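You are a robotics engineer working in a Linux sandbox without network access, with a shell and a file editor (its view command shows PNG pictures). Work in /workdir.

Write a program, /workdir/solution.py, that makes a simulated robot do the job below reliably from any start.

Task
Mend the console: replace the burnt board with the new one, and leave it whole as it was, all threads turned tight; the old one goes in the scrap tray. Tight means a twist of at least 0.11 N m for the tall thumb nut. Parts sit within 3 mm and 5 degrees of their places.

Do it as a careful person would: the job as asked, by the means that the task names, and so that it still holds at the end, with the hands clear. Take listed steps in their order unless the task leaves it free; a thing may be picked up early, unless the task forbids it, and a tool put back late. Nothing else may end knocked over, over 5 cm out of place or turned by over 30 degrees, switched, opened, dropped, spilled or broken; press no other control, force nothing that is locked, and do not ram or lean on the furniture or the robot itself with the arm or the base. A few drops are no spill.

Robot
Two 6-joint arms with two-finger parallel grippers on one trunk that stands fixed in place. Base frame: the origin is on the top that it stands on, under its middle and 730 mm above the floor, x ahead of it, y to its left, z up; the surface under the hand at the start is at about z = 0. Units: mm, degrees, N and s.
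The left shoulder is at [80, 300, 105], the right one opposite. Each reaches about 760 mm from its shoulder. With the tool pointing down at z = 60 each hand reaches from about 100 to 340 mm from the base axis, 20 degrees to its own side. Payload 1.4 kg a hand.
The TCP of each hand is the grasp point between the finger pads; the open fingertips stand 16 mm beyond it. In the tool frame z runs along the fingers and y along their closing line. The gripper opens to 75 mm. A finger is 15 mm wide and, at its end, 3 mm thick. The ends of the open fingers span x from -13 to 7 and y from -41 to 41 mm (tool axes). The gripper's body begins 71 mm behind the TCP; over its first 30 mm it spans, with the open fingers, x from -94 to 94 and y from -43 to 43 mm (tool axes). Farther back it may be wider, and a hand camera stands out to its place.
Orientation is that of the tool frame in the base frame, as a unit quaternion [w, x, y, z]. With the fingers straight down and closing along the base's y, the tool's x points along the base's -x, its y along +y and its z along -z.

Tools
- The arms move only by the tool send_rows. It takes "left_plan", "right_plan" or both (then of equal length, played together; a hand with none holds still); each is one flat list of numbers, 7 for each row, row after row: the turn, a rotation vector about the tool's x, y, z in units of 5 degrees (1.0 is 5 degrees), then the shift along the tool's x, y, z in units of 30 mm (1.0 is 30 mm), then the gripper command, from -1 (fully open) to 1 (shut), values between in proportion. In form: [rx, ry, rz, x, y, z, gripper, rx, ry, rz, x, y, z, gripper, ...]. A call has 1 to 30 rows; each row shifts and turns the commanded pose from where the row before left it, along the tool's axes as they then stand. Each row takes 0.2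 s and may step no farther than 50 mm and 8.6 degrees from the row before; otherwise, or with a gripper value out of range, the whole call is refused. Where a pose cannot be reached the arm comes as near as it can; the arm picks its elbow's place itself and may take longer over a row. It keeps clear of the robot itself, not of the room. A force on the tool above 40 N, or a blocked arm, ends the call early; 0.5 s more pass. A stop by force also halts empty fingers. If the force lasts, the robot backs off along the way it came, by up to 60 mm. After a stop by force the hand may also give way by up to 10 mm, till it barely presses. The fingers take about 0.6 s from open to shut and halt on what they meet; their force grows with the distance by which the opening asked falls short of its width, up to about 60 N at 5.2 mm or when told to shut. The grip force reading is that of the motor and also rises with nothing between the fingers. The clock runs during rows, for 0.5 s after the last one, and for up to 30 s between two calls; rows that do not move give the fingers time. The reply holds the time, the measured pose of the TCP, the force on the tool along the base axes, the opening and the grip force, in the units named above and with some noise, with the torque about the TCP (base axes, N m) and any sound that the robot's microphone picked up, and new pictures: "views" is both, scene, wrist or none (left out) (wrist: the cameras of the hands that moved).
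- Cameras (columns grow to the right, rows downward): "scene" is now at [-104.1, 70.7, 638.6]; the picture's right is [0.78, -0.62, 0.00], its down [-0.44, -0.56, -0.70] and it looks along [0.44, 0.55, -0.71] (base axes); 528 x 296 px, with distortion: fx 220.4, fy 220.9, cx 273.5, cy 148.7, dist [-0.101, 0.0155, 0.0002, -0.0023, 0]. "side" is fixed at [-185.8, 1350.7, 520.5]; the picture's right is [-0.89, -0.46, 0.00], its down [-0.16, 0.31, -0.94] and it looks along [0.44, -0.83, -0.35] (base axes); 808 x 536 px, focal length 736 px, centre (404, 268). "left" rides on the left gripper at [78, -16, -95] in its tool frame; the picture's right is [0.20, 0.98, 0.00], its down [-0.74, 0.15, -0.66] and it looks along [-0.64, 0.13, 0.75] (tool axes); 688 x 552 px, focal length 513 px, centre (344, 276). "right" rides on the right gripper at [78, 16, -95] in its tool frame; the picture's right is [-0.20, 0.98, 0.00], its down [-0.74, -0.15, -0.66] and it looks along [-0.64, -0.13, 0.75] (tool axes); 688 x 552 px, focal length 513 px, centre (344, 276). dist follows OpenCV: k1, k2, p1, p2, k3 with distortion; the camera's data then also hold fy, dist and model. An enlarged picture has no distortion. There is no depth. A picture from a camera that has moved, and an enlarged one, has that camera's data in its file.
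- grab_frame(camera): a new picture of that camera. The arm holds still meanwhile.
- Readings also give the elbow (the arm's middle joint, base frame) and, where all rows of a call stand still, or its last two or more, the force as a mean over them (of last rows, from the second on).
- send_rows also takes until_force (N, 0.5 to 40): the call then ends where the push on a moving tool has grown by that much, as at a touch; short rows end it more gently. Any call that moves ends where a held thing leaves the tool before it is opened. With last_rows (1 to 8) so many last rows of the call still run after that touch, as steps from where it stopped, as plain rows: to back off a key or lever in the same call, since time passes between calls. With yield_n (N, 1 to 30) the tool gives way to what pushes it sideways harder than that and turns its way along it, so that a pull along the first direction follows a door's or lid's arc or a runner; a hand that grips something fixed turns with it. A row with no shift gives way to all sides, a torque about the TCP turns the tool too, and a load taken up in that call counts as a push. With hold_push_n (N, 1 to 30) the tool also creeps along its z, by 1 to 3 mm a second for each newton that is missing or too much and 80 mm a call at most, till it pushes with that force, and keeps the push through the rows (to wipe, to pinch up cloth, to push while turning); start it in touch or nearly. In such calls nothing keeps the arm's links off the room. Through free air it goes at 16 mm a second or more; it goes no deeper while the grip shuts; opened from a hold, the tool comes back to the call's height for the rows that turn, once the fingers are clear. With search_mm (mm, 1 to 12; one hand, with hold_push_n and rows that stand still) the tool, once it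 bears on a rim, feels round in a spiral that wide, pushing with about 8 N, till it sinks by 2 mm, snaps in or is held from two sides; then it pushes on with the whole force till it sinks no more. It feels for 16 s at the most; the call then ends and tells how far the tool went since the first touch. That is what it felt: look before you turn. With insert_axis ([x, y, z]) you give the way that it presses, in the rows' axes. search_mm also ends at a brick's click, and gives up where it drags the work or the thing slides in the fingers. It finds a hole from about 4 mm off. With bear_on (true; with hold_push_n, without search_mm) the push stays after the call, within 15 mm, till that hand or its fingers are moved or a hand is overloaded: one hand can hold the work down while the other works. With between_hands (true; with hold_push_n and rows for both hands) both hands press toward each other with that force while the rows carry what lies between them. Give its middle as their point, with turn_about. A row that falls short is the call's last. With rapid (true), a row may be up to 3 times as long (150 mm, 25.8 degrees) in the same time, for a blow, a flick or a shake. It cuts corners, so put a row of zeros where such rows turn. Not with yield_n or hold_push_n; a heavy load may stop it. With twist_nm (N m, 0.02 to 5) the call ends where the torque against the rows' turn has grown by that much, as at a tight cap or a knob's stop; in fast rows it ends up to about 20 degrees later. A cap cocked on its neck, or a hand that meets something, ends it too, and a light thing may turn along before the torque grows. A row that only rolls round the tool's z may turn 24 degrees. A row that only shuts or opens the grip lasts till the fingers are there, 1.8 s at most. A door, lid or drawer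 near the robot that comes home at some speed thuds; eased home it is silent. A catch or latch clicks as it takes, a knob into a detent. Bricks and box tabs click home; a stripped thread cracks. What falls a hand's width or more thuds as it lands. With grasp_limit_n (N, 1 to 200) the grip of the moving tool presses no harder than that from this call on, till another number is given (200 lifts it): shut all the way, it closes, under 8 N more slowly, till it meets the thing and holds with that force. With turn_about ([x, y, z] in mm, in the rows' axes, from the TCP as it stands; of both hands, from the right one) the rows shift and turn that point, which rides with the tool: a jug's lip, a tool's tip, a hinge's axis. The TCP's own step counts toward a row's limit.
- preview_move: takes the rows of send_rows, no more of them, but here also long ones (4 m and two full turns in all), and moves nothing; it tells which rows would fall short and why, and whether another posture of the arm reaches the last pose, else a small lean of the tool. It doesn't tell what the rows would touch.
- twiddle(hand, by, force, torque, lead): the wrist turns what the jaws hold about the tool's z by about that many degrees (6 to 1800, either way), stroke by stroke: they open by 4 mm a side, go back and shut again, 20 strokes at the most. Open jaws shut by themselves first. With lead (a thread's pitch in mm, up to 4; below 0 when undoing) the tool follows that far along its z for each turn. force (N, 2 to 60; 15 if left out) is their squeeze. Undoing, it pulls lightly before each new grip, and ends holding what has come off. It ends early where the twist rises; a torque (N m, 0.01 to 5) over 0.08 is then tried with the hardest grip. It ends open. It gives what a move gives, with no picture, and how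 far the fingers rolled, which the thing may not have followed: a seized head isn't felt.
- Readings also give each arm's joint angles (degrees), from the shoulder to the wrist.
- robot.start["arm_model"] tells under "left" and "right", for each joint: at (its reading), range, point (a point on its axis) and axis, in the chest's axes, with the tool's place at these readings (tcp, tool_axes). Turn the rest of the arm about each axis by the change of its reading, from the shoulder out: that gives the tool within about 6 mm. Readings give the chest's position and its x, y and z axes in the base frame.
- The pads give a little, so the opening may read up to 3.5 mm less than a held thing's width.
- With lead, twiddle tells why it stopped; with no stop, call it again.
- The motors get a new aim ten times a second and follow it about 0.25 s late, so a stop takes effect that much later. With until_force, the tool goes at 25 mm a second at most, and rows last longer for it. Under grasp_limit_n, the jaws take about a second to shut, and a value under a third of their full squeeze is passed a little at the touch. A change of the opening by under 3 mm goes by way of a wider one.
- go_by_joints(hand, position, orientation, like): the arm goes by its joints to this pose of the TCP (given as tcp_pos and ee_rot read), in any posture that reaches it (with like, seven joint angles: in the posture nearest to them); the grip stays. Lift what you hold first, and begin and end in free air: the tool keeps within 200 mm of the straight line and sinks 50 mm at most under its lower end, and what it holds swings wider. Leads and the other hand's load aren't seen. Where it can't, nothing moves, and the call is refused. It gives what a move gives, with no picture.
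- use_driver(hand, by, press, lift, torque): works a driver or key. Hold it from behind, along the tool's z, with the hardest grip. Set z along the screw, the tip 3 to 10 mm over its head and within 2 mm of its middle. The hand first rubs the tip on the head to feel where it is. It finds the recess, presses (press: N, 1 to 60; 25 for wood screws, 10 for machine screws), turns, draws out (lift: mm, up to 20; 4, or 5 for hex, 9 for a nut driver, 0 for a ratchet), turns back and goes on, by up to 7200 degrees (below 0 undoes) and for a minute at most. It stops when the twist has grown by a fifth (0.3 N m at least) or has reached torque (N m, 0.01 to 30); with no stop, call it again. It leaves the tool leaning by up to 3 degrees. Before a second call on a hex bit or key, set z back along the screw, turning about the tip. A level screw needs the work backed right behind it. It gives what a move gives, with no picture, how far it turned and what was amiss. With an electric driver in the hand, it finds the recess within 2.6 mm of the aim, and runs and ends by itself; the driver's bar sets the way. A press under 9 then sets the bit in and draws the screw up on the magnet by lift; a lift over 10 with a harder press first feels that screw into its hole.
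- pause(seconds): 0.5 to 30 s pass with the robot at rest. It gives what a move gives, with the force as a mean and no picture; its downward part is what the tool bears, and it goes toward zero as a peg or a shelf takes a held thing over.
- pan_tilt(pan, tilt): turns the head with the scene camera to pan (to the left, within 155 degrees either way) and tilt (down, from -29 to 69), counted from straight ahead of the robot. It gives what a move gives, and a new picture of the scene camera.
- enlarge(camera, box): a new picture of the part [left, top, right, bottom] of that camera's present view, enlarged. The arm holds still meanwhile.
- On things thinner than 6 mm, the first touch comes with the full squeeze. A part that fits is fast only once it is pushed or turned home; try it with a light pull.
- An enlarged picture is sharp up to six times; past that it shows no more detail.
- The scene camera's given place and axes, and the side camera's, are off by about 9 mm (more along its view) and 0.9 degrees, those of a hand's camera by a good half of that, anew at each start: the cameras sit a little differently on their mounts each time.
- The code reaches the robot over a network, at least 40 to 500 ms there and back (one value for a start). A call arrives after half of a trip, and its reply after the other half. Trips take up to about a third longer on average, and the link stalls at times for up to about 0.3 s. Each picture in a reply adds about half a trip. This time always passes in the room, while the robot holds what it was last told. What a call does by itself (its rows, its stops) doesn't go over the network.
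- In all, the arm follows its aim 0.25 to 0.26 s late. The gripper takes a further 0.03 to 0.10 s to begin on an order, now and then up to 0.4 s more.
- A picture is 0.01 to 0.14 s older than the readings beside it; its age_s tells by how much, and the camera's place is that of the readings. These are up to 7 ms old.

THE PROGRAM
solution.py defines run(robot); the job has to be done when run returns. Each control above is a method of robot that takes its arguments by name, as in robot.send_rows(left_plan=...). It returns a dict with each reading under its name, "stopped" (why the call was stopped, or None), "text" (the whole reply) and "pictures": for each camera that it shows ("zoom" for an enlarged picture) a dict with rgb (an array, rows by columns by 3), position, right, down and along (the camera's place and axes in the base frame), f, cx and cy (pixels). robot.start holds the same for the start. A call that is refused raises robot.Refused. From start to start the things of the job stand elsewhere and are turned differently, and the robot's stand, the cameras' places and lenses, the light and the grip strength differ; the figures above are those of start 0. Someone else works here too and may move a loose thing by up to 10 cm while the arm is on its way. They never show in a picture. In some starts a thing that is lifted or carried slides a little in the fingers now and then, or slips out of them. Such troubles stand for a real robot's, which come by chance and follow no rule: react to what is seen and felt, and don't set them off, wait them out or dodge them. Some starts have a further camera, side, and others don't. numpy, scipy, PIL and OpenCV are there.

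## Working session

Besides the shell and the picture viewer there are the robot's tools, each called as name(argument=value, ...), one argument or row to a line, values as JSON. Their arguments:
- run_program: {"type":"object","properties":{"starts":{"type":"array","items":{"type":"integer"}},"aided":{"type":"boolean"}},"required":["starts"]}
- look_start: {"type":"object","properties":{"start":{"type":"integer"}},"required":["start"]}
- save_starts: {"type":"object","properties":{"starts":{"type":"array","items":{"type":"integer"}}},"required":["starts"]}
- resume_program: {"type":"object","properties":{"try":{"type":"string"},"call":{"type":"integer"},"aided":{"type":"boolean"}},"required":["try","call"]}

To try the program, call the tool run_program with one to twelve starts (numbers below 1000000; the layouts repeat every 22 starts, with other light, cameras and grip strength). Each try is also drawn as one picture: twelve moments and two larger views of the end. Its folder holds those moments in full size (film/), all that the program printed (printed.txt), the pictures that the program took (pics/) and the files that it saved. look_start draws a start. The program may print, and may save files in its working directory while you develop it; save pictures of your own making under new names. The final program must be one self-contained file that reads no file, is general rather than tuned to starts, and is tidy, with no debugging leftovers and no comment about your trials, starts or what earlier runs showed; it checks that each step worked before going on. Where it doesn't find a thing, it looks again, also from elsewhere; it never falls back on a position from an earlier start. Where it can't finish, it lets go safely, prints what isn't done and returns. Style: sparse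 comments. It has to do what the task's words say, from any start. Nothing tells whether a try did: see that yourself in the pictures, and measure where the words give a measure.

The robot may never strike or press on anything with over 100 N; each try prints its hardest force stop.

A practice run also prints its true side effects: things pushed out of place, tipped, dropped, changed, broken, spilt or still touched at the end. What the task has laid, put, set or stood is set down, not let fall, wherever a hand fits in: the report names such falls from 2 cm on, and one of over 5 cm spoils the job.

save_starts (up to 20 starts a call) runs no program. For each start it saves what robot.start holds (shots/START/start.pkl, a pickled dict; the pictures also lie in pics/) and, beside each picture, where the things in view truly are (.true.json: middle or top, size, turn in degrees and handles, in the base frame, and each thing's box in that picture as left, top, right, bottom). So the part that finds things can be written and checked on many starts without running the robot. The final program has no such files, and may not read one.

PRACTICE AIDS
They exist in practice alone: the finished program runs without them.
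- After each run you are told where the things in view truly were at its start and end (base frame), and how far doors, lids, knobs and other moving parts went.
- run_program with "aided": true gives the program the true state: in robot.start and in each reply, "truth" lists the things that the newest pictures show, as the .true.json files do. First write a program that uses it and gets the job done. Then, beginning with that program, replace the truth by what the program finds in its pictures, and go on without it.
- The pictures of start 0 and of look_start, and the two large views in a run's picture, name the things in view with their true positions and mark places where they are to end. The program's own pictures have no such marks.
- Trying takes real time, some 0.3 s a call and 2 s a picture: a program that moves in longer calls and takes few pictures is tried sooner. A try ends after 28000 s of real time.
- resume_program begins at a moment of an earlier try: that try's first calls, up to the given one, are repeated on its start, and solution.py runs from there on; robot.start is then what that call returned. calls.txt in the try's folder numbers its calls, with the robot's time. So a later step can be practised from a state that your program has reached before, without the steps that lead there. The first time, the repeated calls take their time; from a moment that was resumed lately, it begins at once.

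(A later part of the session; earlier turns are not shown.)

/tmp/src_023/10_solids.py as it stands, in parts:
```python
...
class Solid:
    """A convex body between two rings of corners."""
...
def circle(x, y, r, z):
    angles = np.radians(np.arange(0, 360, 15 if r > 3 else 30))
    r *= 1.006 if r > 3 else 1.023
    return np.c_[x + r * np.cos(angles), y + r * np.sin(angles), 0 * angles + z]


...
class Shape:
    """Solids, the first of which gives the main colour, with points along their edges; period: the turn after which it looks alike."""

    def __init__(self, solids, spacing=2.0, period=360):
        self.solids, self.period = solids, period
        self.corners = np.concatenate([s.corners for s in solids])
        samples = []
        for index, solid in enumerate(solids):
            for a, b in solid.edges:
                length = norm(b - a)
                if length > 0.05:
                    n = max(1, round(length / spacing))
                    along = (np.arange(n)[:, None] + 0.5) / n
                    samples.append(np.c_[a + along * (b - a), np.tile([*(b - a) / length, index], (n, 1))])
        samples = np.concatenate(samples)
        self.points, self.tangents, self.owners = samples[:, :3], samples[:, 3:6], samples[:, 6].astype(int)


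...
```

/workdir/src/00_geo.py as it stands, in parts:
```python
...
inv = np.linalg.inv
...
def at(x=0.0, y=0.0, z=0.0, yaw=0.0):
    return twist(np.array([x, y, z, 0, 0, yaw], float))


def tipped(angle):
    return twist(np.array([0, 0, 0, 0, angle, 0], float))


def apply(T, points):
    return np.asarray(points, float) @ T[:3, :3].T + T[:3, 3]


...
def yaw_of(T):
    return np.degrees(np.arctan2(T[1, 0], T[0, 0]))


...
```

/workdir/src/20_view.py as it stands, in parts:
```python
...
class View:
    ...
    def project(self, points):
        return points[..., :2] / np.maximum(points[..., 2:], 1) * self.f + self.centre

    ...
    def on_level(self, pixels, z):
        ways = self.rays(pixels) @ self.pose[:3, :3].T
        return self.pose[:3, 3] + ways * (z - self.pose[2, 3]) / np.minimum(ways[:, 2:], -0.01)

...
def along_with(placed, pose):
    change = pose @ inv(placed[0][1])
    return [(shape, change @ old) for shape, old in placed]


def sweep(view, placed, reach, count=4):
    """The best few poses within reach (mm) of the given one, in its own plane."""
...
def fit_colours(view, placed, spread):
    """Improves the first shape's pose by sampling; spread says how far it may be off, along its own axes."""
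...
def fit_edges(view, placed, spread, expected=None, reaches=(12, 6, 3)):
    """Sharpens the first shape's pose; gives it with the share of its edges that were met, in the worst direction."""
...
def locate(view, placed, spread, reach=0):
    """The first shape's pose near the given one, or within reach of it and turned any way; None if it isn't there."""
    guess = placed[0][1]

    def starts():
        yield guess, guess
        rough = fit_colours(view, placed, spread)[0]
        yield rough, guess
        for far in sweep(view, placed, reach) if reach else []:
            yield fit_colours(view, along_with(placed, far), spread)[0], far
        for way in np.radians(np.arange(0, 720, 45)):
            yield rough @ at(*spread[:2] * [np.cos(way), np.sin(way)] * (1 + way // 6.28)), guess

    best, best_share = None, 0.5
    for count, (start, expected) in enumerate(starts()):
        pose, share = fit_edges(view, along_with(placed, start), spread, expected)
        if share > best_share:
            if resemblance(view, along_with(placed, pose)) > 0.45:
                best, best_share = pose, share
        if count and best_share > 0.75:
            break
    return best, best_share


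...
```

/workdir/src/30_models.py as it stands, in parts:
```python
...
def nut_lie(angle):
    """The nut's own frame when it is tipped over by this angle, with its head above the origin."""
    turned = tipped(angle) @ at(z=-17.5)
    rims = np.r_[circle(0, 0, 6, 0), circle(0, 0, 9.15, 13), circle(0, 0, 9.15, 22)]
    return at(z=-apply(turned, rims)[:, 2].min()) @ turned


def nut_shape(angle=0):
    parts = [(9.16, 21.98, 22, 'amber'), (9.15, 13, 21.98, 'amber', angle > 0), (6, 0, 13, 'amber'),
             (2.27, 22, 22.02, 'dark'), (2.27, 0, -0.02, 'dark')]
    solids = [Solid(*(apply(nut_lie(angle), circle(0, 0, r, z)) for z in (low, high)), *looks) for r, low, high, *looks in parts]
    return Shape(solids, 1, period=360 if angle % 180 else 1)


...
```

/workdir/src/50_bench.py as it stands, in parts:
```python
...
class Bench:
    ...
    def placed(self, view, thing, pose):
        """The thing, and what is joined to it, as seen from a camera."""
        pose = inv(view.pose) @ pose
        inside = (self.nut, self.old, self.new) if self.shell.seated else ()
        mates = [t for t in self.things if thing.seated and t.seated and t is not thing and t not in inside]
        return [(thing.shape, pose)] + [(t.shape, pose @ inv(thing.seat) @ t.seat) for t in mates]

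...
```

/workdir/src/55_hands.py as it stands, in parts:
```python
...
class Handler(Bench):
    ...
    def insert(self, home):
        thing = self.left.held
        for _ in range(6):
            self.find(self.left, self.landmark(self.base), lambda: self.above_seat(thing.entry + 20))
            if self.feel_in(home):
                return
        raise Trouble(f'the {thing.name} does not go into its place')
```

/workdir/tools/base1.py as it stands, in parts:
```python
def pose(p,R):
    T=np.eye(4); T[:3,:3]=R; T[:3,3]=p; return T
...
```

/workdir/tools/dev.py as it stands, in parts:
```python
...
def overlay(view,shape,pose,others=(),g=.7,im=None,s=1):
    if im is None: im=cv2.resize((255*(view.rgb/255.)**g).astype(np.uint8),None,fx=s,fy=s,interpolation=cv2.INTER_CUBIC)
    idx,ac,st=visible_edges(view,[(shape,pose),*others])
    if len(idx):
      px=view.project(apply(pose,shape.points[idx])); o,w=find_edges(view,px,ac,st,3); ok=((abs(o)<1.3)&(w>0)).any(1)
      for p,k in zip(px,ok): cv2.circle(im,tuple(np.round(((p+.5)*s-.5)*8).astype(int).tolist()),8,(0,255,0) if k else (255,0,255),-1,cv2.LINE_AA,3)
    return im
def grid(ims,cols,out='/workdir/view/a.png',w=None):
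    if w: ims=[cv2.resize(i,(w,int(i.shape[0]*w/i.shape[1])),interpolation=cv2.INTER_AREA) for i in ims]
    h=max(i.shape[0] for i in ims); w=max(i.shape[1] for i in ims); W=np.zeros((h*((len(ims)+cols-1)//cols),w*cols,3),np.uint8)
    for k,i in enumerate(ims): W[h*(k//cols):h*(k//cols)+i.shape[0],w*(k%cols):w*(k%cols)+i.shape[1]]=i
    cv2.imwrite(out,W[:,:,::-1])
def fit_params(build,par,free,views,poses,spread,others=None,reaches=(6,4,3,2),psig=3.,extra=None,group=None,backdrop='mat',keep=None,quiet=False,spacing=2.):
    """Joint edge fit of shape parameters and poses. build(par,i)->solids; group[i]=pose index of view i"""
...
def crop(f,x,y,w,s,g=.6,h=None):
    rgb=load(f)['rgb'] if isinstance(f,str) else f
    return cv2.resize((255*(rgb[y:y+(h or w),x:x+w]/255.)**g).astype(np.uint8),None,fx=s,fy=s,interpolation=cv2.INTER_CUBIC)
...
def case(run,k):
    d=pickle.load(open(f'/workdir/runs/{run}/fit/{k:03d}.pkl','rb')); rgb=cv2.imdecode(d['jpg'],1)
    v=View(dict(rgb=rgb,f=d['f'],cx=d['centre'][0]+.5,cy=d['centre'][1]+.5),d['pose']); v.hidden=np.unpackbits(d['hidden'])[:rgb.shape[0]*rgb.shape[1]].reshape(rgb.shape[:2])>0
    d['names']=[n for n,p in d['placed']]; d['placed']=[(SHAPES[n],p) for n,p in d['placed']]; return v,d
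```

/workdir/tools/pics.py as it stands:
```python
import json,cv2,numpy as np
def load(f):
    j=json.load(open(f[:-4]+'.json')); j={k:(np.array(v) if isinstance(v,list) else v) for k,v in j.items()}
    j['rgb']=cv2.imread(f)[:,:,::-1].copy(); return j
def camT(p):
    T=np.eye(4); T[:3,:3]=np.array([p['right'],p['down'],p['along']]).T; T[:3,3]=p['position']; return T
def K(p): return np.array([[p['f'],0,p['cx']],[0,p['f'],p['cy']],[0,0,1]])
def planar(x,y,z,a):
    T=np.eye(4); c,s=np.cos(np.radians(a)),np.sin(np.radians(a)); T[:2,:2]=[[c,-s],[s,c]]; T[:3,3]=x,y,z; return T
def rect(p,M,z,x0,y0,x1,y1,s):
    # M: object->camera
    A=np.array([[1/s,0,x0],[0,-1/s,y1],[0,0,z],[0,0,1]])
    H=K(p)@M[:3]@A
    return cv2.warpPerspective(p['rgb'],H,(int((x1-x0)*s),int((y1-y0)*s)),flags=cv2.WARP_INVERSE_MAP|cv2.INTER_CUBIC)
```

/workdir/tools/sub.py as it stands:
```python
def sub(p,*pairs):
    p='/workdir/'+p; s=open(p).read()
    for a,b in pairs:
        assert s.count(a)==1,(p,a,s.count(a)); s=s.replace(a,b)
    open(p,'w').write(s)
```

```bash
cd /workdir && export OMP_NUM_THREADS=1 && cat > /tmp/t2.py <<'E'
import sys,time; sys.path.insert(0,'/workdir/tools'); exec(open('/workdir/tools/dev.py').read())
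ims=[]
for k in range(40,52):
    try: v,d=case('023_start117',k)
    except Exception as e: print(k,e); continue
    print(k,d['names'],d['call'],d['share'])
    p=inv(v.pose)@at(298,309,12)
    c=v.project(p[None,:3,3])[0].astype(int); c=np.clip(c,100,v.size-100)
    ims.append(crop(v.rgb,c[0]-100,c[1]-100,200,2,.7))
grid(ims,4)
E
python3 /tmp/t2.py; grep -n "nut" runs/023_start117/printed.txt | head; ls runs/023_start117
```

```text
40 ['thumb nut'] 237 0.5
41 ['thumb nut'] 239 0.5
42 ['thumb nut'] 241 0.5
43 ['thumb nut'] 249 0.5
44 ['thumb nut'] 251 0.5
45 ['thumb nut'] 253 0.5
46 ['thumb nut'] 260 0.5
47 ['thumb nut'] 262 0.5
48 ['thumb nut'] 264 0.5
49 ['thumb nut'] 268 0.5
50 ['thumb nut'] 270 0.5
51 ['thumb nut'] 272 0.5
1:Stopped because the hand does not find the thumb nut. Not done: turn the thumb nut tight; put the top shell on; put the cartridge in; take the hands away.
calls.txt
film
film.png
fit
log.pkl
log.txt
pics
printed.txt
solution.py
state0.pkl
state1.pkl
state2.pkl
state3.pkl
state4.pkl
state5.pkl
state6.pkl
```

View /workdir/view/a.png

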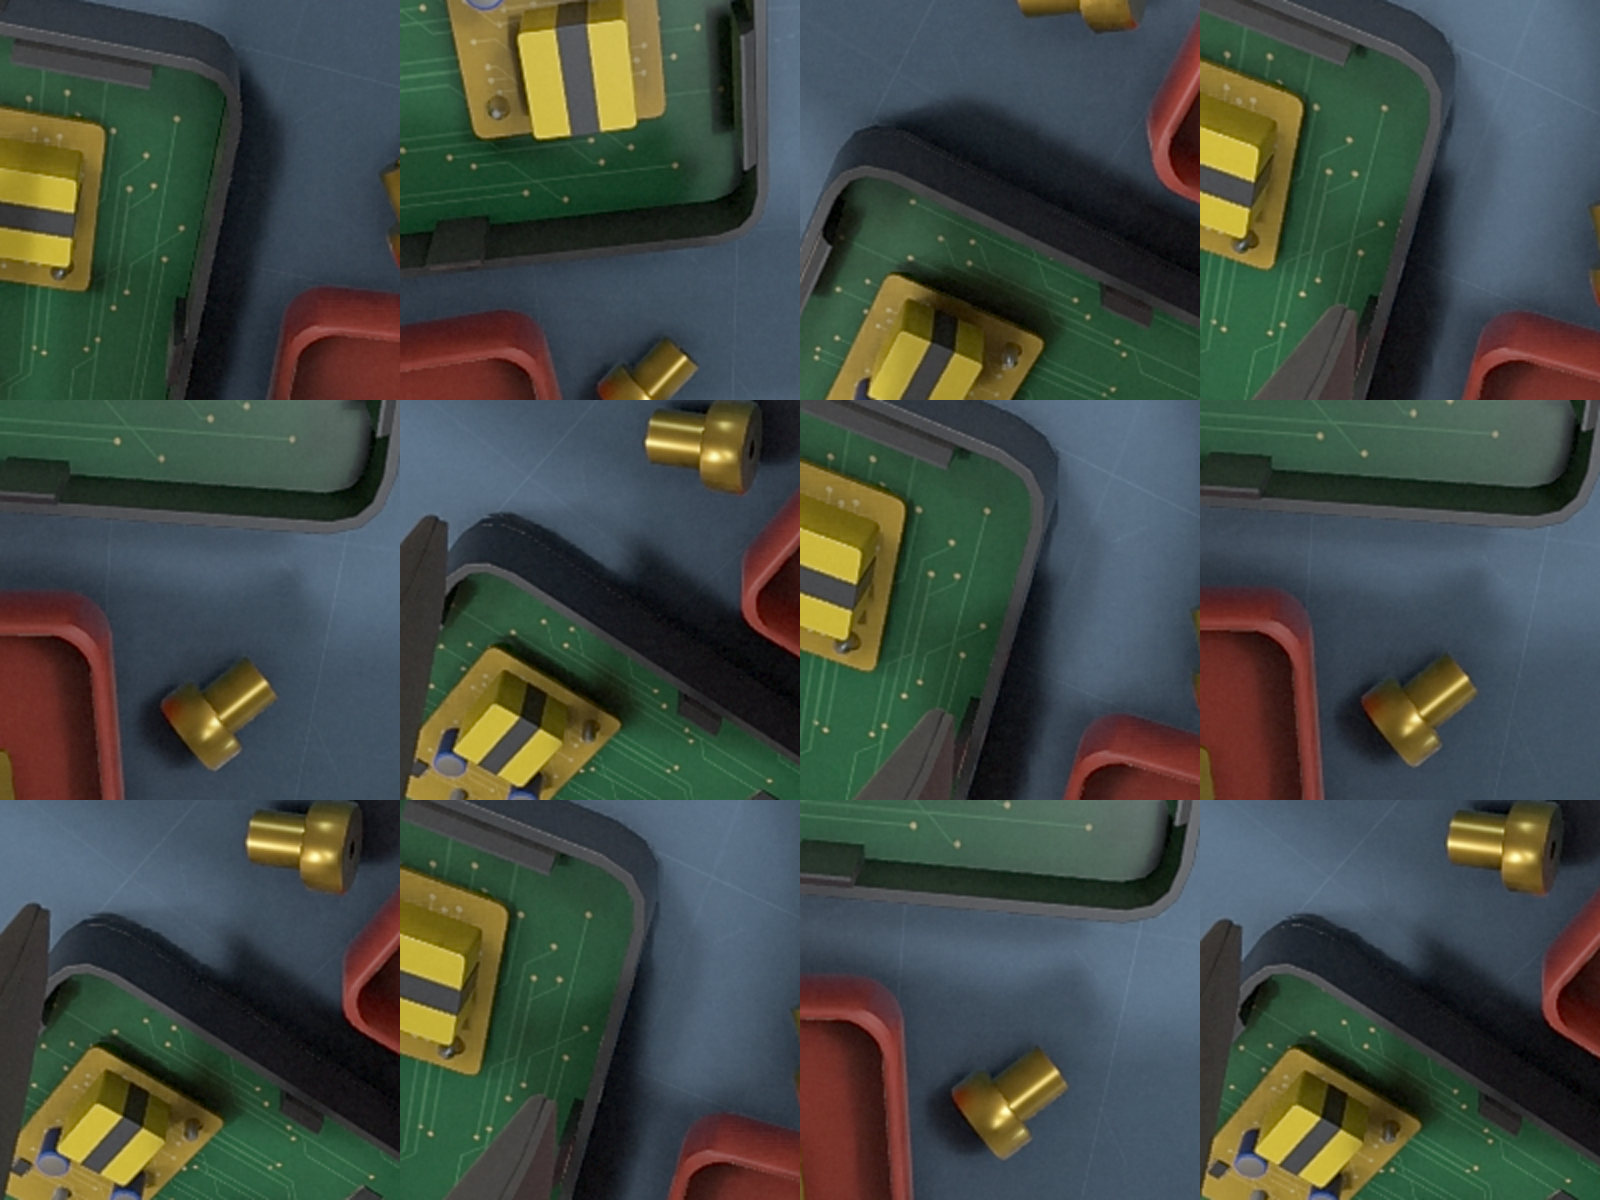

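```bash
cd /workdir && export OMP_NUM_THREADS=1 && cat > /tmp/t3.py <<'E'
import sys,time; sys.path.insert(0,'/workdir/tools'); exec(open('/workdir/tools/dev.py').read())
vs=[];ps=[]
S=nut_shape(77)
for k in range(40,64):
    try: v,d=case('023_start117',k)
    except Exception as e: break
    pl=[(S,inv(v.pose)@at(300,270,6))]
    best=(None,0)
    for st in sweep(v,pl,60):
        p,s=fit_colours(v,along_with(pl,st),np.array([8,8,8,.2,.2,8]))
        if s>best[1]: best=p,s
    if best[0] is None: continue
    p,sh=fit_edges(v,[(S,best[0])],np.array([8,8,8,.2,.2,5]))
    print(k,round(best[1],2),round(sh,2),(v.pose@p)[:3,3],yaw_of(v.pose@p))
    if best[1]>.7: vs.append(v); ps.append(p)
pickle.dump((vs,ps),open('/tmp/lying.pkl','wb'))
ims=[]
for v,p in zip(vs[:12],ps):
    im=overlay(v,S,p,s=5); c=(v.project(p[None,:3,3])[0]*5).astype(int); c=np.clip(c,200,v.size*5-200); ims.append(im[c[1]-200:c[1]+200,c[0]-200:c[0]+200])
grid(ims,4)
E
python3 /tmp/t3.py
```

```text
40 0.8 0.27 [296.31 230.89   9.58] -79.29461044920922
41 0.78 0.32 [316.02 282.78   6.89] 107.24700682215641
42 0.75 0.25 [320.51 275.96  10.84] -27.26096940835836
43 0.78 0.2 [306.24 232.62   2.82] 24.343495443422
44 0.5 0.13 [298.1  288.99   6.22] -153.42492678674935
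45 0.81 0.19 [319.36 234.87  10.26] -22.804029269310295
46 0.75 0.15 [308.27 232.49   0.7 ] 30.28570706121682
47 0.48 0.15 [310.85 299.63   5.89] 58.36290564440668
48 0.73 0.24 [324.57 224.06   0.22] -24.34881505324217
49 0.77 0.28 [293.9  234.65  12.96] -79.69547193770657
50 0.47 0.17 [278.5  291.94   6.04] 132.69006885113578
51 0.74 0.2 [325.75 228.85   0.71] -9.597656855185965
52 0.76 0.29 [319.94 237.18  -6.44] 4.7503009305788035
53 0.47 0.25 [304.99 294.33   6.12] 79.14381971511058
54 0.72 0.33 [314.37 228.73   1.08] -173.8847219492944
55 0.8 0.35 [323.77 228.75   3.84] -95.9679340029917
56 0.47 0.0 [341.2  297.01   6.4 ] 90.90736487566699
57 0.8 0.22 [324.16 228.64   2.62] -17.367676148350473
58 0.79 0.22 [298.67 230.2    3.36] -79.55639646365798
59 0.48 0.08 [316.27 296.87   4.52] -158.95674156782732
60 0.72 0.3 [328.1  226.19  -3.15] -8.361105368478835
61 0.76 0.18 [322.34 231.72   2.98] -66.68158414887644
62 0.49 0.0 [263.58 289.95   7.41] 175.40715976488542
63 0.8 0.2 [323.22 228.37   4.92] -21.907677914274142
```

View /workdir/view/a.png

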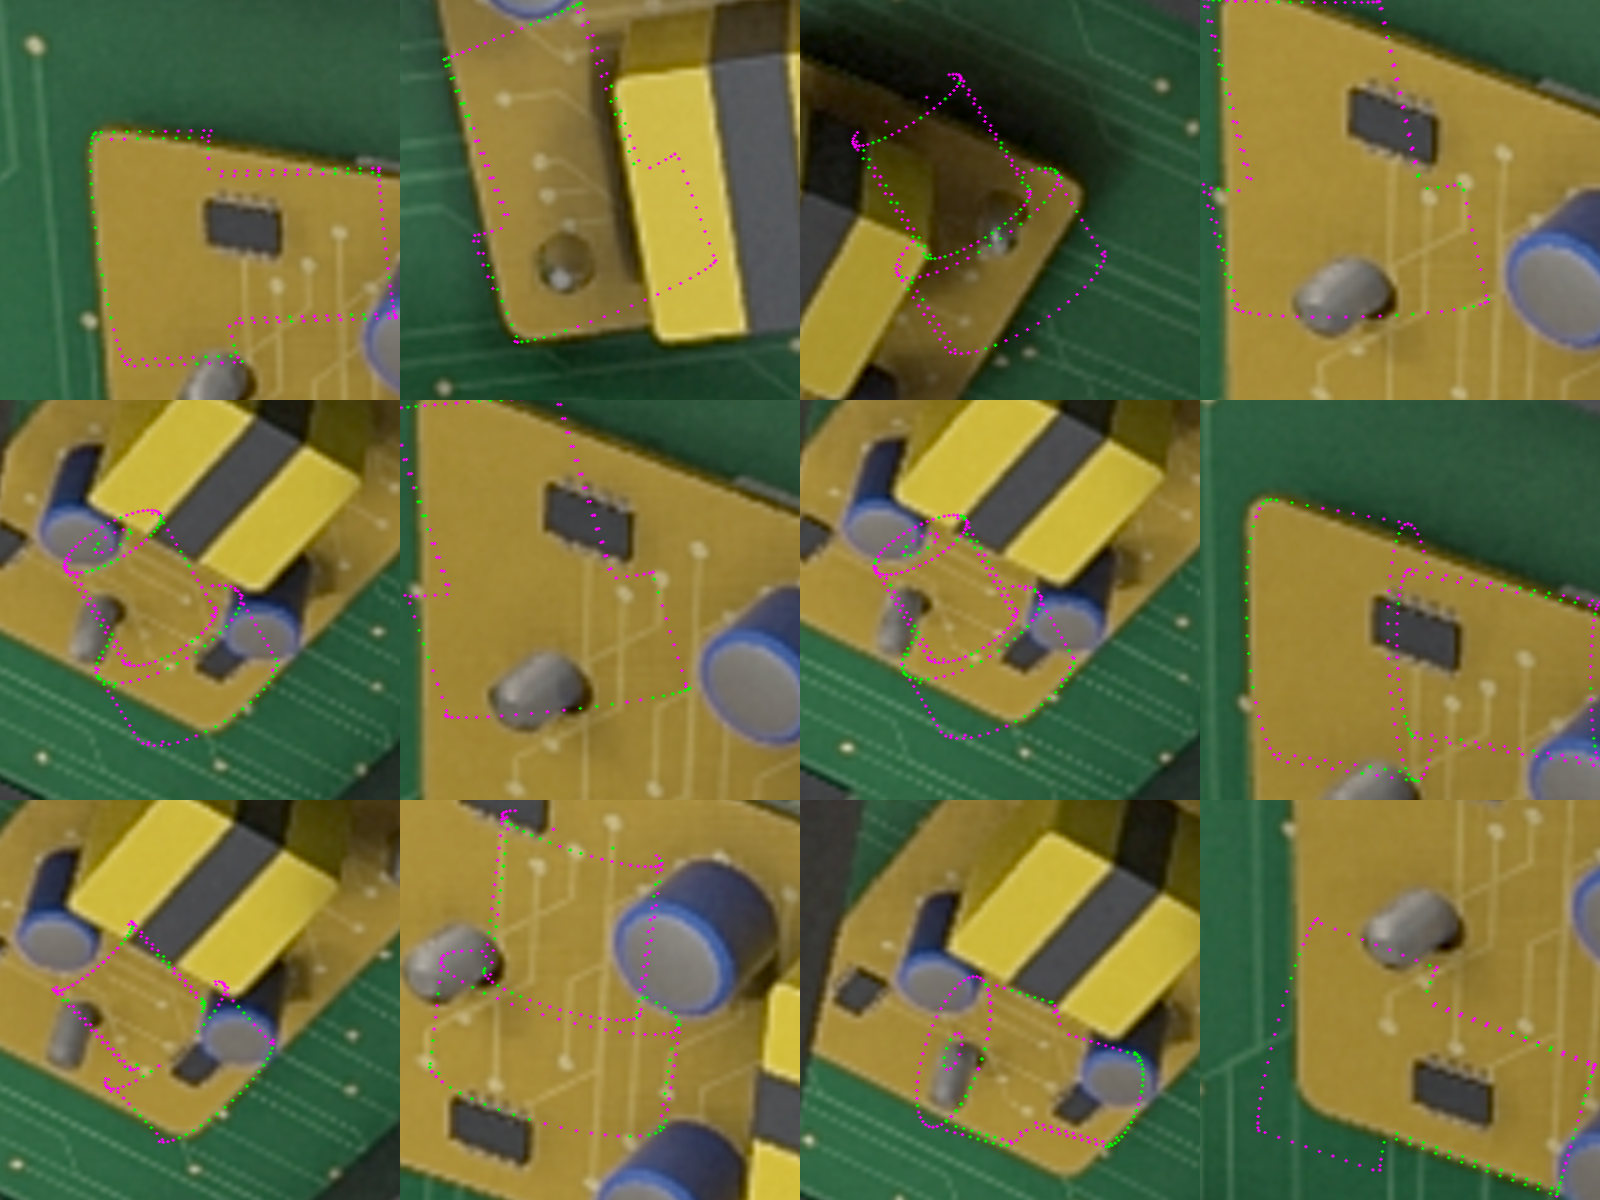

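```bash
cd /workdir && export OMP_NUM_THREADS=1 && cat > /tmp/t3.py <<'E'
import sys,time; sys.path.insert(0,'/workdir/tools'); exec(open('/workdir/tools/dev.py').read())
vs=[];ps=[]
S=nut_shape(77)
v,d=case('023_start117',45); p=inv(v.pose)@at(298,309,12); c=v.project(p[None,:3,3])[0].astype(int); c=np.clip(c,100,v.size-100)
g=v.on_level((c+[62,-76])[None],14)[0]; print(g)
for k in range(40,58):
    try: v,d=case('023_start117',k)
    except Exception as e: break
    pl=[(S,inv(v.pose)@at(*g[:2],6))]
    best=(None,0)
    for st in sweep(v,pl,25):
        p,s=fit_colours(v,along_with(pl,st),np.array([8,8,8,.2,.2,8]))
        if s>best[1]: best=p,s
    if best[0] is None: continue
    p,sh=fit_edges(v,[(S,best[0])],np.array([8,8,8,.2,.2,5]))
    print(k,round(best[1],2),round(sh,2),(v.pose@p)[:3,3],yaw_of(v.pose@p))
    if best[1]>.7: vs.append(v); ps.append(p)
pickle.dump((vs,ps),open('/tmp/lying.pkl','wb'))
ims=[]
for v,p in zip(vs[:8],ps):
    im=overlay(v,S,p,s=5); c=(v.project(p[None,:3,3])[0]*5).astype(int); c=np.clip(c,200,v.size*5-200); ims.append(im[c[1]-200:c[1]+200,c[0]-200:c[0]+200])
grid(ims,4)
E
python3 /tmp/t3.py
```

```text
[291.12 360.81  14.  ]
40 0.9 0.46 [293.7  362.89  -0.6 ] 43.549518488127084
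41 0.89 0.52 [292.02 361.81   6.62] 43.5896631582653
42 0.87 0.31 [293.95 357.78  -7.  ] 38.52799500371541
43 0.92 0.53 [294.95 363.52  -2.86] 41.37502804352746
44 0.9 0.54 [292.14 362.89   5.09] 42.28920337259809
45 0.92 0.47 [292.12 361.27   1.75] 36.133734626658416
46 0.88 0.51 [291.77 361.9    4.26] 41.98577912900951
47 0.9 0.59 [291.33 364.75   3.8 ] 43.89681995816746
48 0.84 0.26 [292.48 361.56   2.56] 44.36374971903059
49 0.91 0.53 [294.41 363.48   0.1 ] 41.669795248280025
50 0.91 0.56 [293.02 364.03   4.56] 42.26073735220983
51 0.87 0.38 [294.52 358.    -5.07] 32.8235125197538
52 0.91 0.46 [291.31 360.8    4.88] 41.79737139044626
53 0.91 0.58 [292.16 364.33   5.53] 42.72999627086675
54 0.88 0.44 [293.45 360.95  -2.27] 38.692102564727726
55 0.88 0.5 [290.74 361.27   6.02] 41.84633083618381
56 0.92 0.53 [292.13 363.98   5.19] 42.42097578465775
57 0.89 0.44 [293.01 361.48   0.35] 38.8194556939361
```

View /workdir/view/a.png

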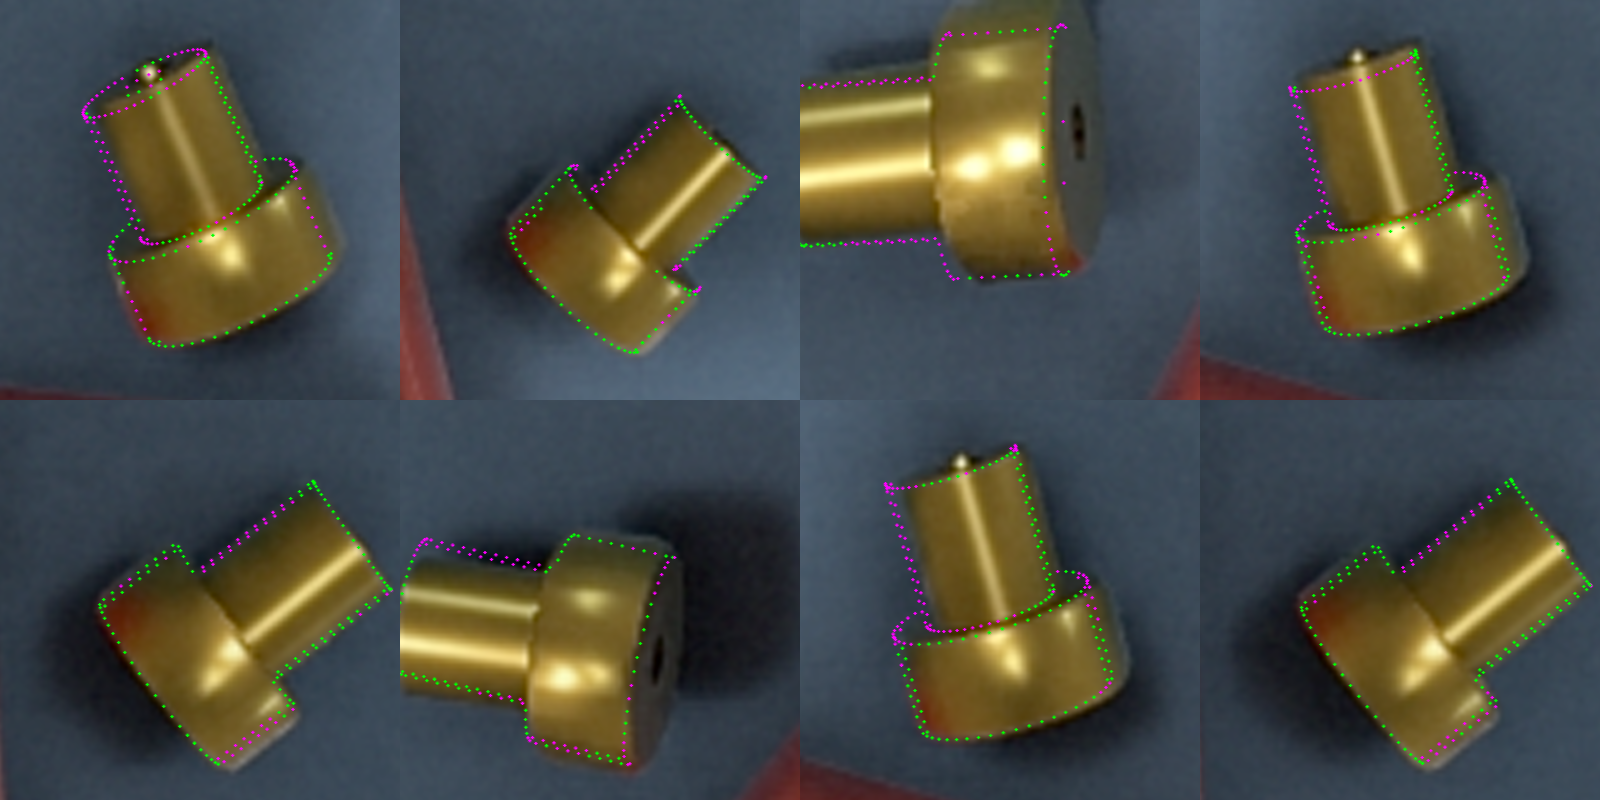

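```bash
cd /workdir && export OMP_NUM_THREADS=1 && cat > /tmp/t4.py <<'E'
import sys,time; sys.path.insert(0,'/workdir/tools'); exec(open('/workdir/tools/dev.py').read())
vs,ps=pickle.load(open('/tmp/lying.pkl','rb'))
def build(p,i):
    L=at(z=8.9)@tipped(p['ang'])@at(z=-17.5)
    parts=[(p['rh'],p['h0'],22,'amber'),(p['rs'],p['z0'],p['h0'],'amber'),(2.27,22,22.02,'dark')]
    return [Solid(*(apply(L,circle(0,0,r,z)) for z in (lo,hi)),c) for r,lo,hi,c in parts]
ps=[inv(v.pose)@at(292.3,363,6,42) for v in vs]
par=dict(ang=80,rh=9.3,rs=5.2,h0=13.3,z0=0.)
S=Shape(build(par,0),1)
ps=[fit_colours(v,[(S,p)],np.array([4,4,1,.2,.2,4]))[0] for v,p in zip(vs,ps)]
for _ in range(2):
  par,ps=fit_params(build,par,['ang','rh','rs','h0','z0'],vs,ps,[3,3,1,.3,.3,4],reaches=(8,6,4,3,2),psig=10,spacing=1)
for v,p in zip(vs,ps): print((v.pose@p)[:3,3],yaw_of(v.pose@p))
S=Shape(build(par,0),1)
ims=[]
for v,p in zip(vs[:8],ps):
    im=overlay(v,S,p,s=5); c=(v.project(p[None,:3,3])[0]*5).astype(int); c=np.clip(c,200,v.size*5-200); ims.append(im[c[1]-200:c[1]+200,c[0]-200:c[0]+200])
grid(ims,4)
E
python3 /tmp/t4.py
```

```text
ang=76.10(0.40), rh=9.47(0.03), rs=5.06(0.03), h0=13.11(0.05), z0=-0.09(0.06)
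share [0.74 0.61 0.45 0.75 0.7  0.45 0.65 0.72 0.55 0.69 0.69 0.48 0.7  0.76 0.39 0.72 0.77 0.45]
ang=76.02(0.39), rh=9.49(0.03), rs=5.06(0.03), h0=13.10(0.05), z0=-0.07(0.06)
share [0.75 0.62 0.47 0.74 0.7  0.46 0.67 0.7  0.49 0.7  0.66 0.47 0.71 0.77 0.34 0.71 0.76 0.45]
[291.27 361.53   4.93] 42.03011690828158
[291.8  363.74   5.9 ] 41.26699902084646
[291.73 361.43   6.66] 43.87746699693397
[291.15 361.88   5.15] 40.03903966608617
[291.76 363.45   6.25] 42.647051708598305
[291.71 362.01   5.39] 41.38650455235606
[291.54 362.07   5.5 ] 39.58075509150096
[291.26 364.46   6.33] 42.261913692287486
[292.05 362.04   5.05] 42.093168343337084
[292.31 362.76   4.78] 39.56642369718056
[292.73 364.33   6.  ] 42.075212650145325
[291.91 362.15   5.58] 41.34223559772407
[291.12 361.24   5.82] 40.65758344580141
[291.76 365.07   6.34] 42.46794470780407
[292.37 362.64   5.17] 42.754039929254205
[291.35 361.91   5.45] 40.5909058853112
[291.69 364.68   6.16] 42.2138576789495
[292.52 362.46   5.61] 42.659093725079984
```

View /workdir/view/a.png

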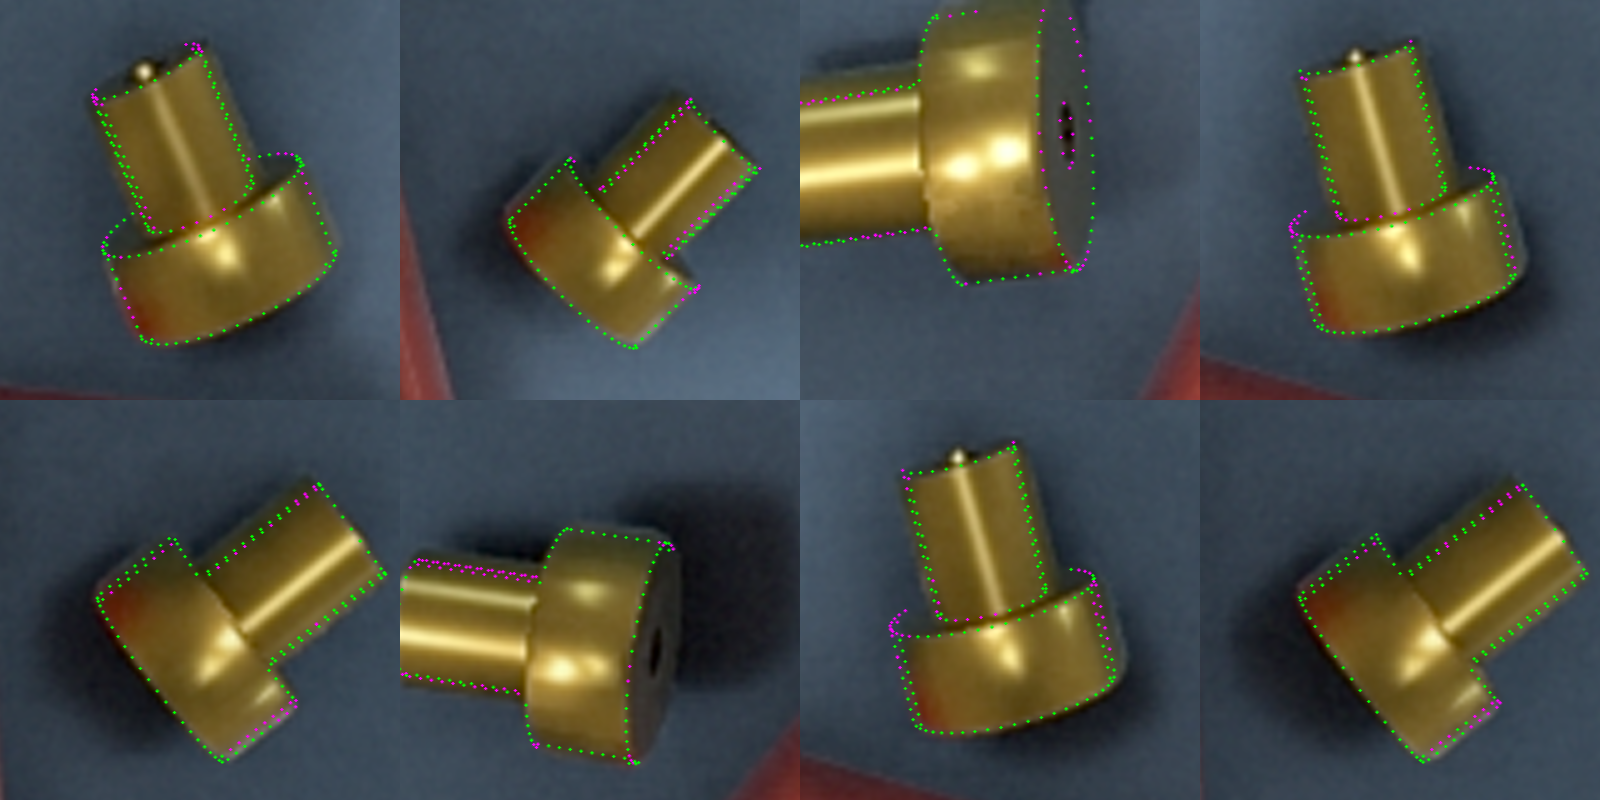

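```bash
cd /workdir && export OMP_NUM_THREADS=1 && cat > /tmp/t5.py <<'E'
import sys,time; sys.path.insert(0,'/workdir/tools'); exec(open('/workdir/tools/dev.py').read())
def ns(angle,rh,rs):
    L=at(z=0)@nut_lie(angle)
    parts = [(rh+.01, 21.98, 22, 'amber'), (rh, 13, 21.98, 'amber', angle > 0), (rs, 0, 13, 'amber'),
             (2.27, 22, 22.02, 'dark'), (2.27, 0, -0.02, 'dark')]
    solids = [Solid(*(apply(L, circle(0, 0, r, z)) for z in (low, high)), *looks) for r, low, high, *looks in parts]
    return Shape(solids, 1, period=360 if angle % 180 else 1)
vs,ps=pickle.load(open('/tmp/lying.pkl','rb'))
sp=np.array([8,8,8,.2,.2,5])
for rh,rs in ((9.15,5.3),(9.3,5.3),(9.5,5.1),(9.5,5.3),(9.5,5.5)):
    S=ns(76,rh,rs); o=[]
    for v in vs:
        p,s=locate(v,[(S,inv(v.pose)@at(293,362,6,44))],sp); o.append(s if p is not None else 0)
    print(rh,rs,'lying',np.array(o))
    S=ns(180,rh,rs); o=[]
    for k in range(21,27):
        v,d=case('023_start112',k); g=v.pose@d['placed'][0][1]
        p,s=locate(v,[(S,inv(v.pose)@at(*g[:2,3],16))],sp,150); o.append(s if p is not None else 0)
    print('   inverted',np.array(o))
    S=ns(0,rh,rs); o=[]
    for run in ('023_start110','023_start111','023_start120'):
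      for f in sorted(glob.glob(f'/workdir/runs/{run}/fit/*.pkl')):
        d=pickle.load(open(f,'rb'))
        if d['placed'][0][0]=='thumb nut' and d['found'] is not None and len(d['placed'])==1 and d['spread'][1]>1:
            v,d=case(run,int(f[-7:-4])); p,s=locate(v,[(S,d['found'])],d['spread']); o.append(s if p is not None else 0)
    print('   upright',np.array(o))
E
python3 /tmp/t5.py
```

```text
9.15 5.3 lying [0.7  0.8  0.   0.73 0.73 0.   0.7  0.72 0.   0.7  0.78 0.51 0.71 0.73 0.   0.73 0.69 0.5 ]
   inverted [0.65 0.57 0.   0.   0.   0.  ]
   upright [0.8  0.77 0.69 0.96 0.75 0.65 0.62 0.64 0.58 0.79 0.6  0.81 0.66]
9.3 5.3 lying [0.72 0.83 0.54 0.7  0.78 0.52 0.71 0.76 0.   0.69 0.77 0.5  0.74 0.77 0.52 0.76 0.72 0.  ]
   inverted [0.54 0.55 0.   0.   0.   0.  ]
   upright [0.83 0.82 0.72 0.96 0.76 0.64 0.59 0.64 0.57 0.8  0.61 0.78 0.72]
9.5 5.1 lying [0.74 0.8  0.58 0.75 0.75 0.   0.75 0.74 0.   0.69 0.76 0.51 0.78 0.77 0.   0.76 0.8  0.55]
   inverted [0 0 0 0 0 0]
   upright [0.82 0.86 0.76 0.96 0.81 0.67 0.59 0.75 0.65 0.86 0.59 0.81 0.64]
9.5 5.3 lying [0.73 0.8  0.53 0.72 0.77 0.52 0.73 0.76 0.   0.69 0.81 0.   0.79 0.77 0.52 0.74 0.76 0.55]
   inverted [0.   0.54 0.   0.   0.   0.  ]
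   upright [0.8  0.83 0.72 0.96 0.81 0.67 0.59 0.73 0.65 0.84 0.61 0.79 0.67]
9.5 5.5 lying [0.75 0.72 0.   0.73 0.79 0.57 0.66 0.81 0.52 0.64 0.82 0.   0.68 0.7  0.   0.72 0.75 0.  ]
   inverted [0.64 0.59 0.53 0.   0.   0.  ]
   upright [0.8  0.82 0.72 0.96 0.78 0.64 0.62 0.68 0.63 0.8  0.63 0.78 0.72]
```

```bash
cd /workdir && export OMP_NUM_THREADS=1 && cat > /tmp/t6.py <<'E'
import sys,time; sys.path.insert(0,'/workdir/tools'); exec(open('/workdir/tools/dev.py').read())
sp=np.array([8,8,8,.2,.2,5]); vs=[];ps=[]
for k in range(21,33):
    try: v,d=case('023_start112',k)
    except: break
    g=v.pose@d['placed'][0][1]; out=[]
    for z in (6,36):
        p,s=locate(v,[(nut_shape(180),inv(v.pose)@at(*g[:2,3],z))],sp,150)
        if p is not None: out.append((s,z,p))
    if out: s,z,p=max(out,key=lambda o:o[0]); print(k,s,z,(v.pose@p)[:3,3]); vs.append(v); ps.append(p)
def build(p,i):
    L=tipped(180)@at(z=-22)
    parts=[(p['rh'],p['h0'],22,'amber'),(p['rs'],p['z0'],p['h0'],'amber'),(p['rr'],p['z0'],p['z0']-.02,'dark')]
    return [Solid(*(apply(L,circle(0,0,r,z)) for z in (lo,hi)),c) for r,lo,hi,c in parts]
par=dict(rh=9.3,rs=5.8,h0=13.1,z0=0.,rr=2.27)
par,ps=fit_params(build,par,['rh','rs','h0','rr'],vs,ps,[3,3,3,.3,.3,4],reaches=(6,4,3,2),psig=10,spacing=1)
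for v,p in zip(vs,ps): print((v.pose@p)[:3,3])
S=Shape(build(par,0),1)
ims=[]
for v,p in zip(vs[:8],ps):
    im=overlay(v,S,p,s=5); c=(v.project(apply(p,[[0,0,11]]))[0]*5).astype(int); c=np.clip(c,200,v.size*5-200); ims.append(im[c[1]-200:c[1]+200,c[0]-200:c[0]+200])
grid(ims,4)
E
python3 /tmp/t6.py
```

```text
21 0.8198538425950563 6 [391.04 297.78  14.5 ]
22 0.8218639904995853 6 [393.54 298.39  13.26]
23 0.7913558836483525 6 [391.95 300.57  10.95]
rh=9.20(0.08), rs=6.03(0.05), h0=12.90(0.16), rr=2.20(0.09)
share [0.79 0.77 0.72]
[390.5  297.74  15.16]
[393.56 298.34  13.26]
[391.79 300.8   11.31]
```

View /workdir/view/a.png

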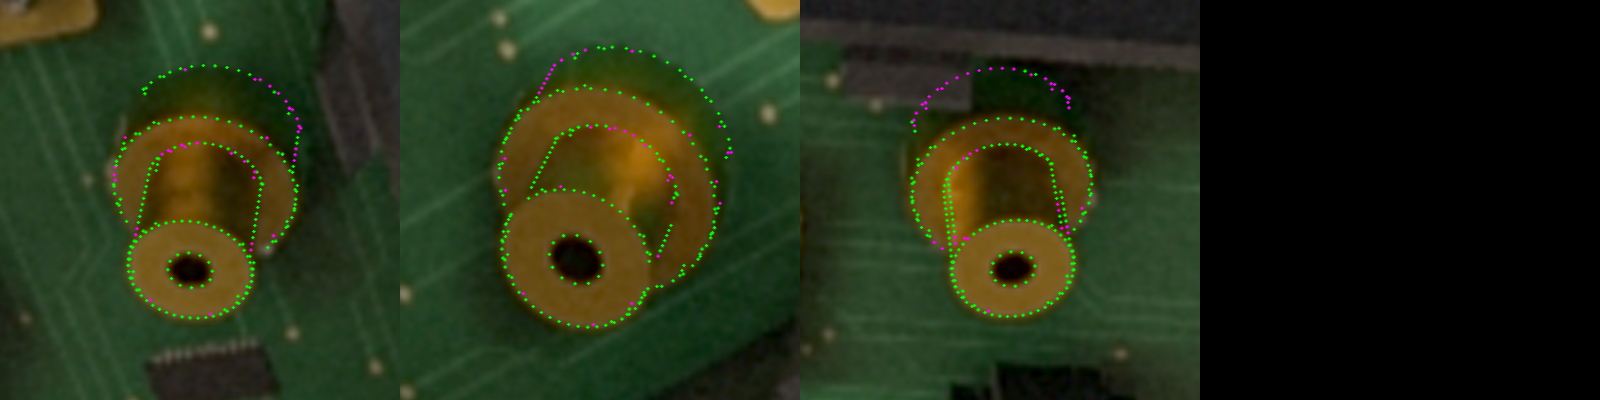

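```bash
cd /workdir && export OMP_NUM_THREADS=1 && PYTHONPATH=tools python3 - <<'E'
from sub import sub
sub('src/30_models.py',
("""    parts = [(9.16, 21.98, 22, 'amber'), (9.15, 13, 21.98, 'amber', angle > 0), (6, 0, 13, 'amber'),
""","""    lying = 45 < angle < 135
    head, stem = (9.5, 5.3) if lying else (9.15, 6)  # its shiny flanks mirror what it lies on
    parts = [(head + 0.01, 21.98, 22, 'amber'), (head, 13, 21.98, 'amber', angle > 0), (stem, 0, 13, 'amber'),
"""),
("return Shape(solids, 1, period=360 if angle % 180 else 1)","return Shape(solids, 1, period=360 if angle % 180 else 1, crisp=not lying)"))
sub('src/10_solids.py',
("def __init__(self, solids, spacing=2.0, period=360):\n        self.solids, self.period = solids, period","def __init__(self, solids, spacing=2.0, period=360, crisp=True):\n        self.solids, self.period, self.crisp = solids, period, crisp"))
sub('src/20_view.py',("best, best_share = None, 0.5","best, best_share = None, 0.5 if placed[0][0].crisp else 0.4"))
E
sed -n '225,240p' runs/023_start117/calls.txt; grep -n "TROUBLE" runs/023_start117/log.txt | head -3;  grep -n "TROUBLE" runs/023_start112/log.txt | head -3; sed -n '172,180p' runs/023_start112/calls.txt; for r in 113 115; do python3 -c "
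import pickle;print(pickle.load(open('runs/023_start$r/state7.pkl','rb'))[3])" 2>&1 | tail -1; done; head -3 runs/023_start113/calls.txt
```

```text
225 480.9 s send_rows
226 482.4 s send_rows
227 482.8 s grab_frame
228 485.1 s send_rows
229 487.2 s send_rows
230 488.7 s send_rows
231 490.0 s send_rows
232 492.4 s send_rows
233 493.6 s go_by_joints
234 495.4 s send_rows
235 497.1 s send_rows
236 501.7 s send_rows
237 502.1 s grab_frame
238 507.0 s send_rows
239 507.4 s grab_frame
240 514.5 s send_rows
288: 493.6 c233 TROUBLE the thumb nut has slipped from the fingers ['fasten', 'insert', 'find', '<genexpr>', 'sighted', 'travel', 'go', 'play']
327: 577.7 c264 TROUBLE the hand does not find the thumb nut ['_run_code', '<module>', 'regroup', 'recover', 'hunt']
366: 662.0 c295 TROUBLE the hand does not find the thumb nut ['_run_code', '<module>', 'regroup', 'recover', 'hunt']
201: 320.7 c176 TROUBLE the thumb nut has slipped from the fingers ['unscrew', 'put_aside', 'set_down', 'travel', 'go', 'play']
240: 406.0 c210 TROUBLE the hand does not find the thumb nut ['_run_code', '<module>', 'regroup', 'recover', 'hunt']
279: 493.1 c244 TROUBLE the hand does not find the thumb nut ['_run_code', '<module>', 'regroup', 'recover', 'hunt']
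172 313.5 s send_rows
173 315.4 s send_rows
174 317.2 s send_rows
175 319.8 s send_rows
176 320.7 s go_by_joints
177 322.1 s send_rows
178 323.6 s send_rows
179 328.2 s send_rows
180 328.4 s grab_frame
781
640
1 1.1 s go_by_joints
2 1.5 s grab_frame
3 8.1 s send_rows
```

```bash
cd /workdir && grep -n "STEP\|TROUBLE" runs/023_start113/log.txt | cut -c1-150; grep -n "STEP\|TROUBLE" runs/023_start115/log.txt | cut -c1-150; grep -n "STEP" runs/023_start117/log.txt runs/023_start112/log.txt| cut -c1-150; cat tools/lg
```

```text
1:   0.0 c0 STEP 0 find the parts
17:  38.9 c18 STEP 1 take the cartridge out
47:  80.8 c41 STEP 2 take the top shell off
75: 114.3 c61 STEP 3 undo the thumb nut
207: 377.7 c176 STEP 4 put the burnt board in the scrap tray
238: 424.4 c201 STEP 5 fit the new board
289: 488.3 c233 STEP 6 turn the thumb nut tight
475: 859.4 c396 STEP 7 put the top shell on
630:1063.0 c512 TROUBLE the top shell does not go into its place ['_run_module_as_main', '_run_code', '<module>', '<lambda>', 'snap_in', 'insert']
648:1083.7 c524 STEP 7 put the top shell on
797:1286.1 c637 TROUBLE the top shell does not go into its place ['_run_module_as_main', '_run_code', '<module>', '<lambda>', 'snap_in', 'insert']
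815:1306.7 c649 STEP 7 put the top shell on
973:1520.9 c770 TROUBLE the top shell does not go into its place ['_run_module_as_main', '_run_code', '<module>', '<lambda>', 'snap_in', 'insert']
990:1539.7 c781 STEP 7 put the top shell on
1176:1778.2 c922 TROUBLE the top shell does not go into its place ['_run_module_as_main', '_run_code', '<module>', '<lambda>', 'snap_in', 'insert']
1:   0.0 c0 STEP 0 find the parts
17:  31.6 c18 STEP 1 take the cartridge out
46:  63.6 c39 STEP 2 take the top shell off
75:  91.2 c60 STEP 3 undo the thumb nut
206: 319.5 c174 STEP 4 put the burnt board in the scrap tray
240: 354.5 c202 STEP 5 fit the new board
338: 451.5 c268 STEP 6 turn the thumb nut tight
493: 725.7 c402 STEP 7 put the top shell on
618: 876.2 c498 TROUBLE the top shell does not go into its place ['_run_module_as_main', '_run_code', '<module>', '<lambda>', 'snap_in', 'insert']
643: 900.7 c514 STEP 7 put the top shell on
736:1003.0 c587 TROUBLE the top shell does not sit right ['_run_module_as_main', '_run_code', '<module>', '<lambda>', 'snap_in', 'check']
749:1012.6 c594 STEP 7 put the top shell on
801:1062.7 c633 TROUBLE the top shell does not sit right ['_run_module_as_main', '_run_code', '<module>', '<lambda>', 'snap_in', 'check']
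814:1072.0 c640 STEP 7 put the top shell on
963:1230.2 c752 TROUBLE the top shell does not go into its place ['_run_module_as_main', '_run_code', '<module>', '<lambda>', 'snap_in', 'insert']
runs/023_start117/log.txt:1:   0.0 c0 STEP 0 find the parts
runs/023_start117/log.txt:17:  39.7 c18 STEP 1 take the cartridge out
runs/023_start117/log.txt:46:  81.7 c40 STEP 2 take the top shell off
runs/023_start117/log.txt:73: 114.1 c59 STEP 3 undo the thumb nut
runs/023_start117/log.txt:202: 375.2 c171 STEP 4 put the burnt board in the scrap tray
runs/023_start117/log.txt:233: 427.4 c197 STEP 5 fit the new board
runs/023_start117/log.txt:273: 473.4 c221 STEP 6 turn the thumb nut tight
runs/023_start112/log.txt:1:   0.0 c0 STEP 0 find the parts
runs/023_start112/log.txt:17:  37.5 c22 STEP 1 take the cartridge out
runs/023_start112/log.txt:47:  73.3 c44 STEP 2 take the top shell off
runs/023_start112/log.txt:77: 102.7 c66 STEP 3 undo the thumb nut
#!/bin/bash
# lg run [tail-n] [exclude-regex]
grep -v "joints allow.*\]}$" /workdir/runs/$1/log.txt | grep -v "${3:-ZZZ}" | sed 's/  */ /g; s/\[ /[/g' | cut -c1-${W:-150} | tail -${2:-30}
```

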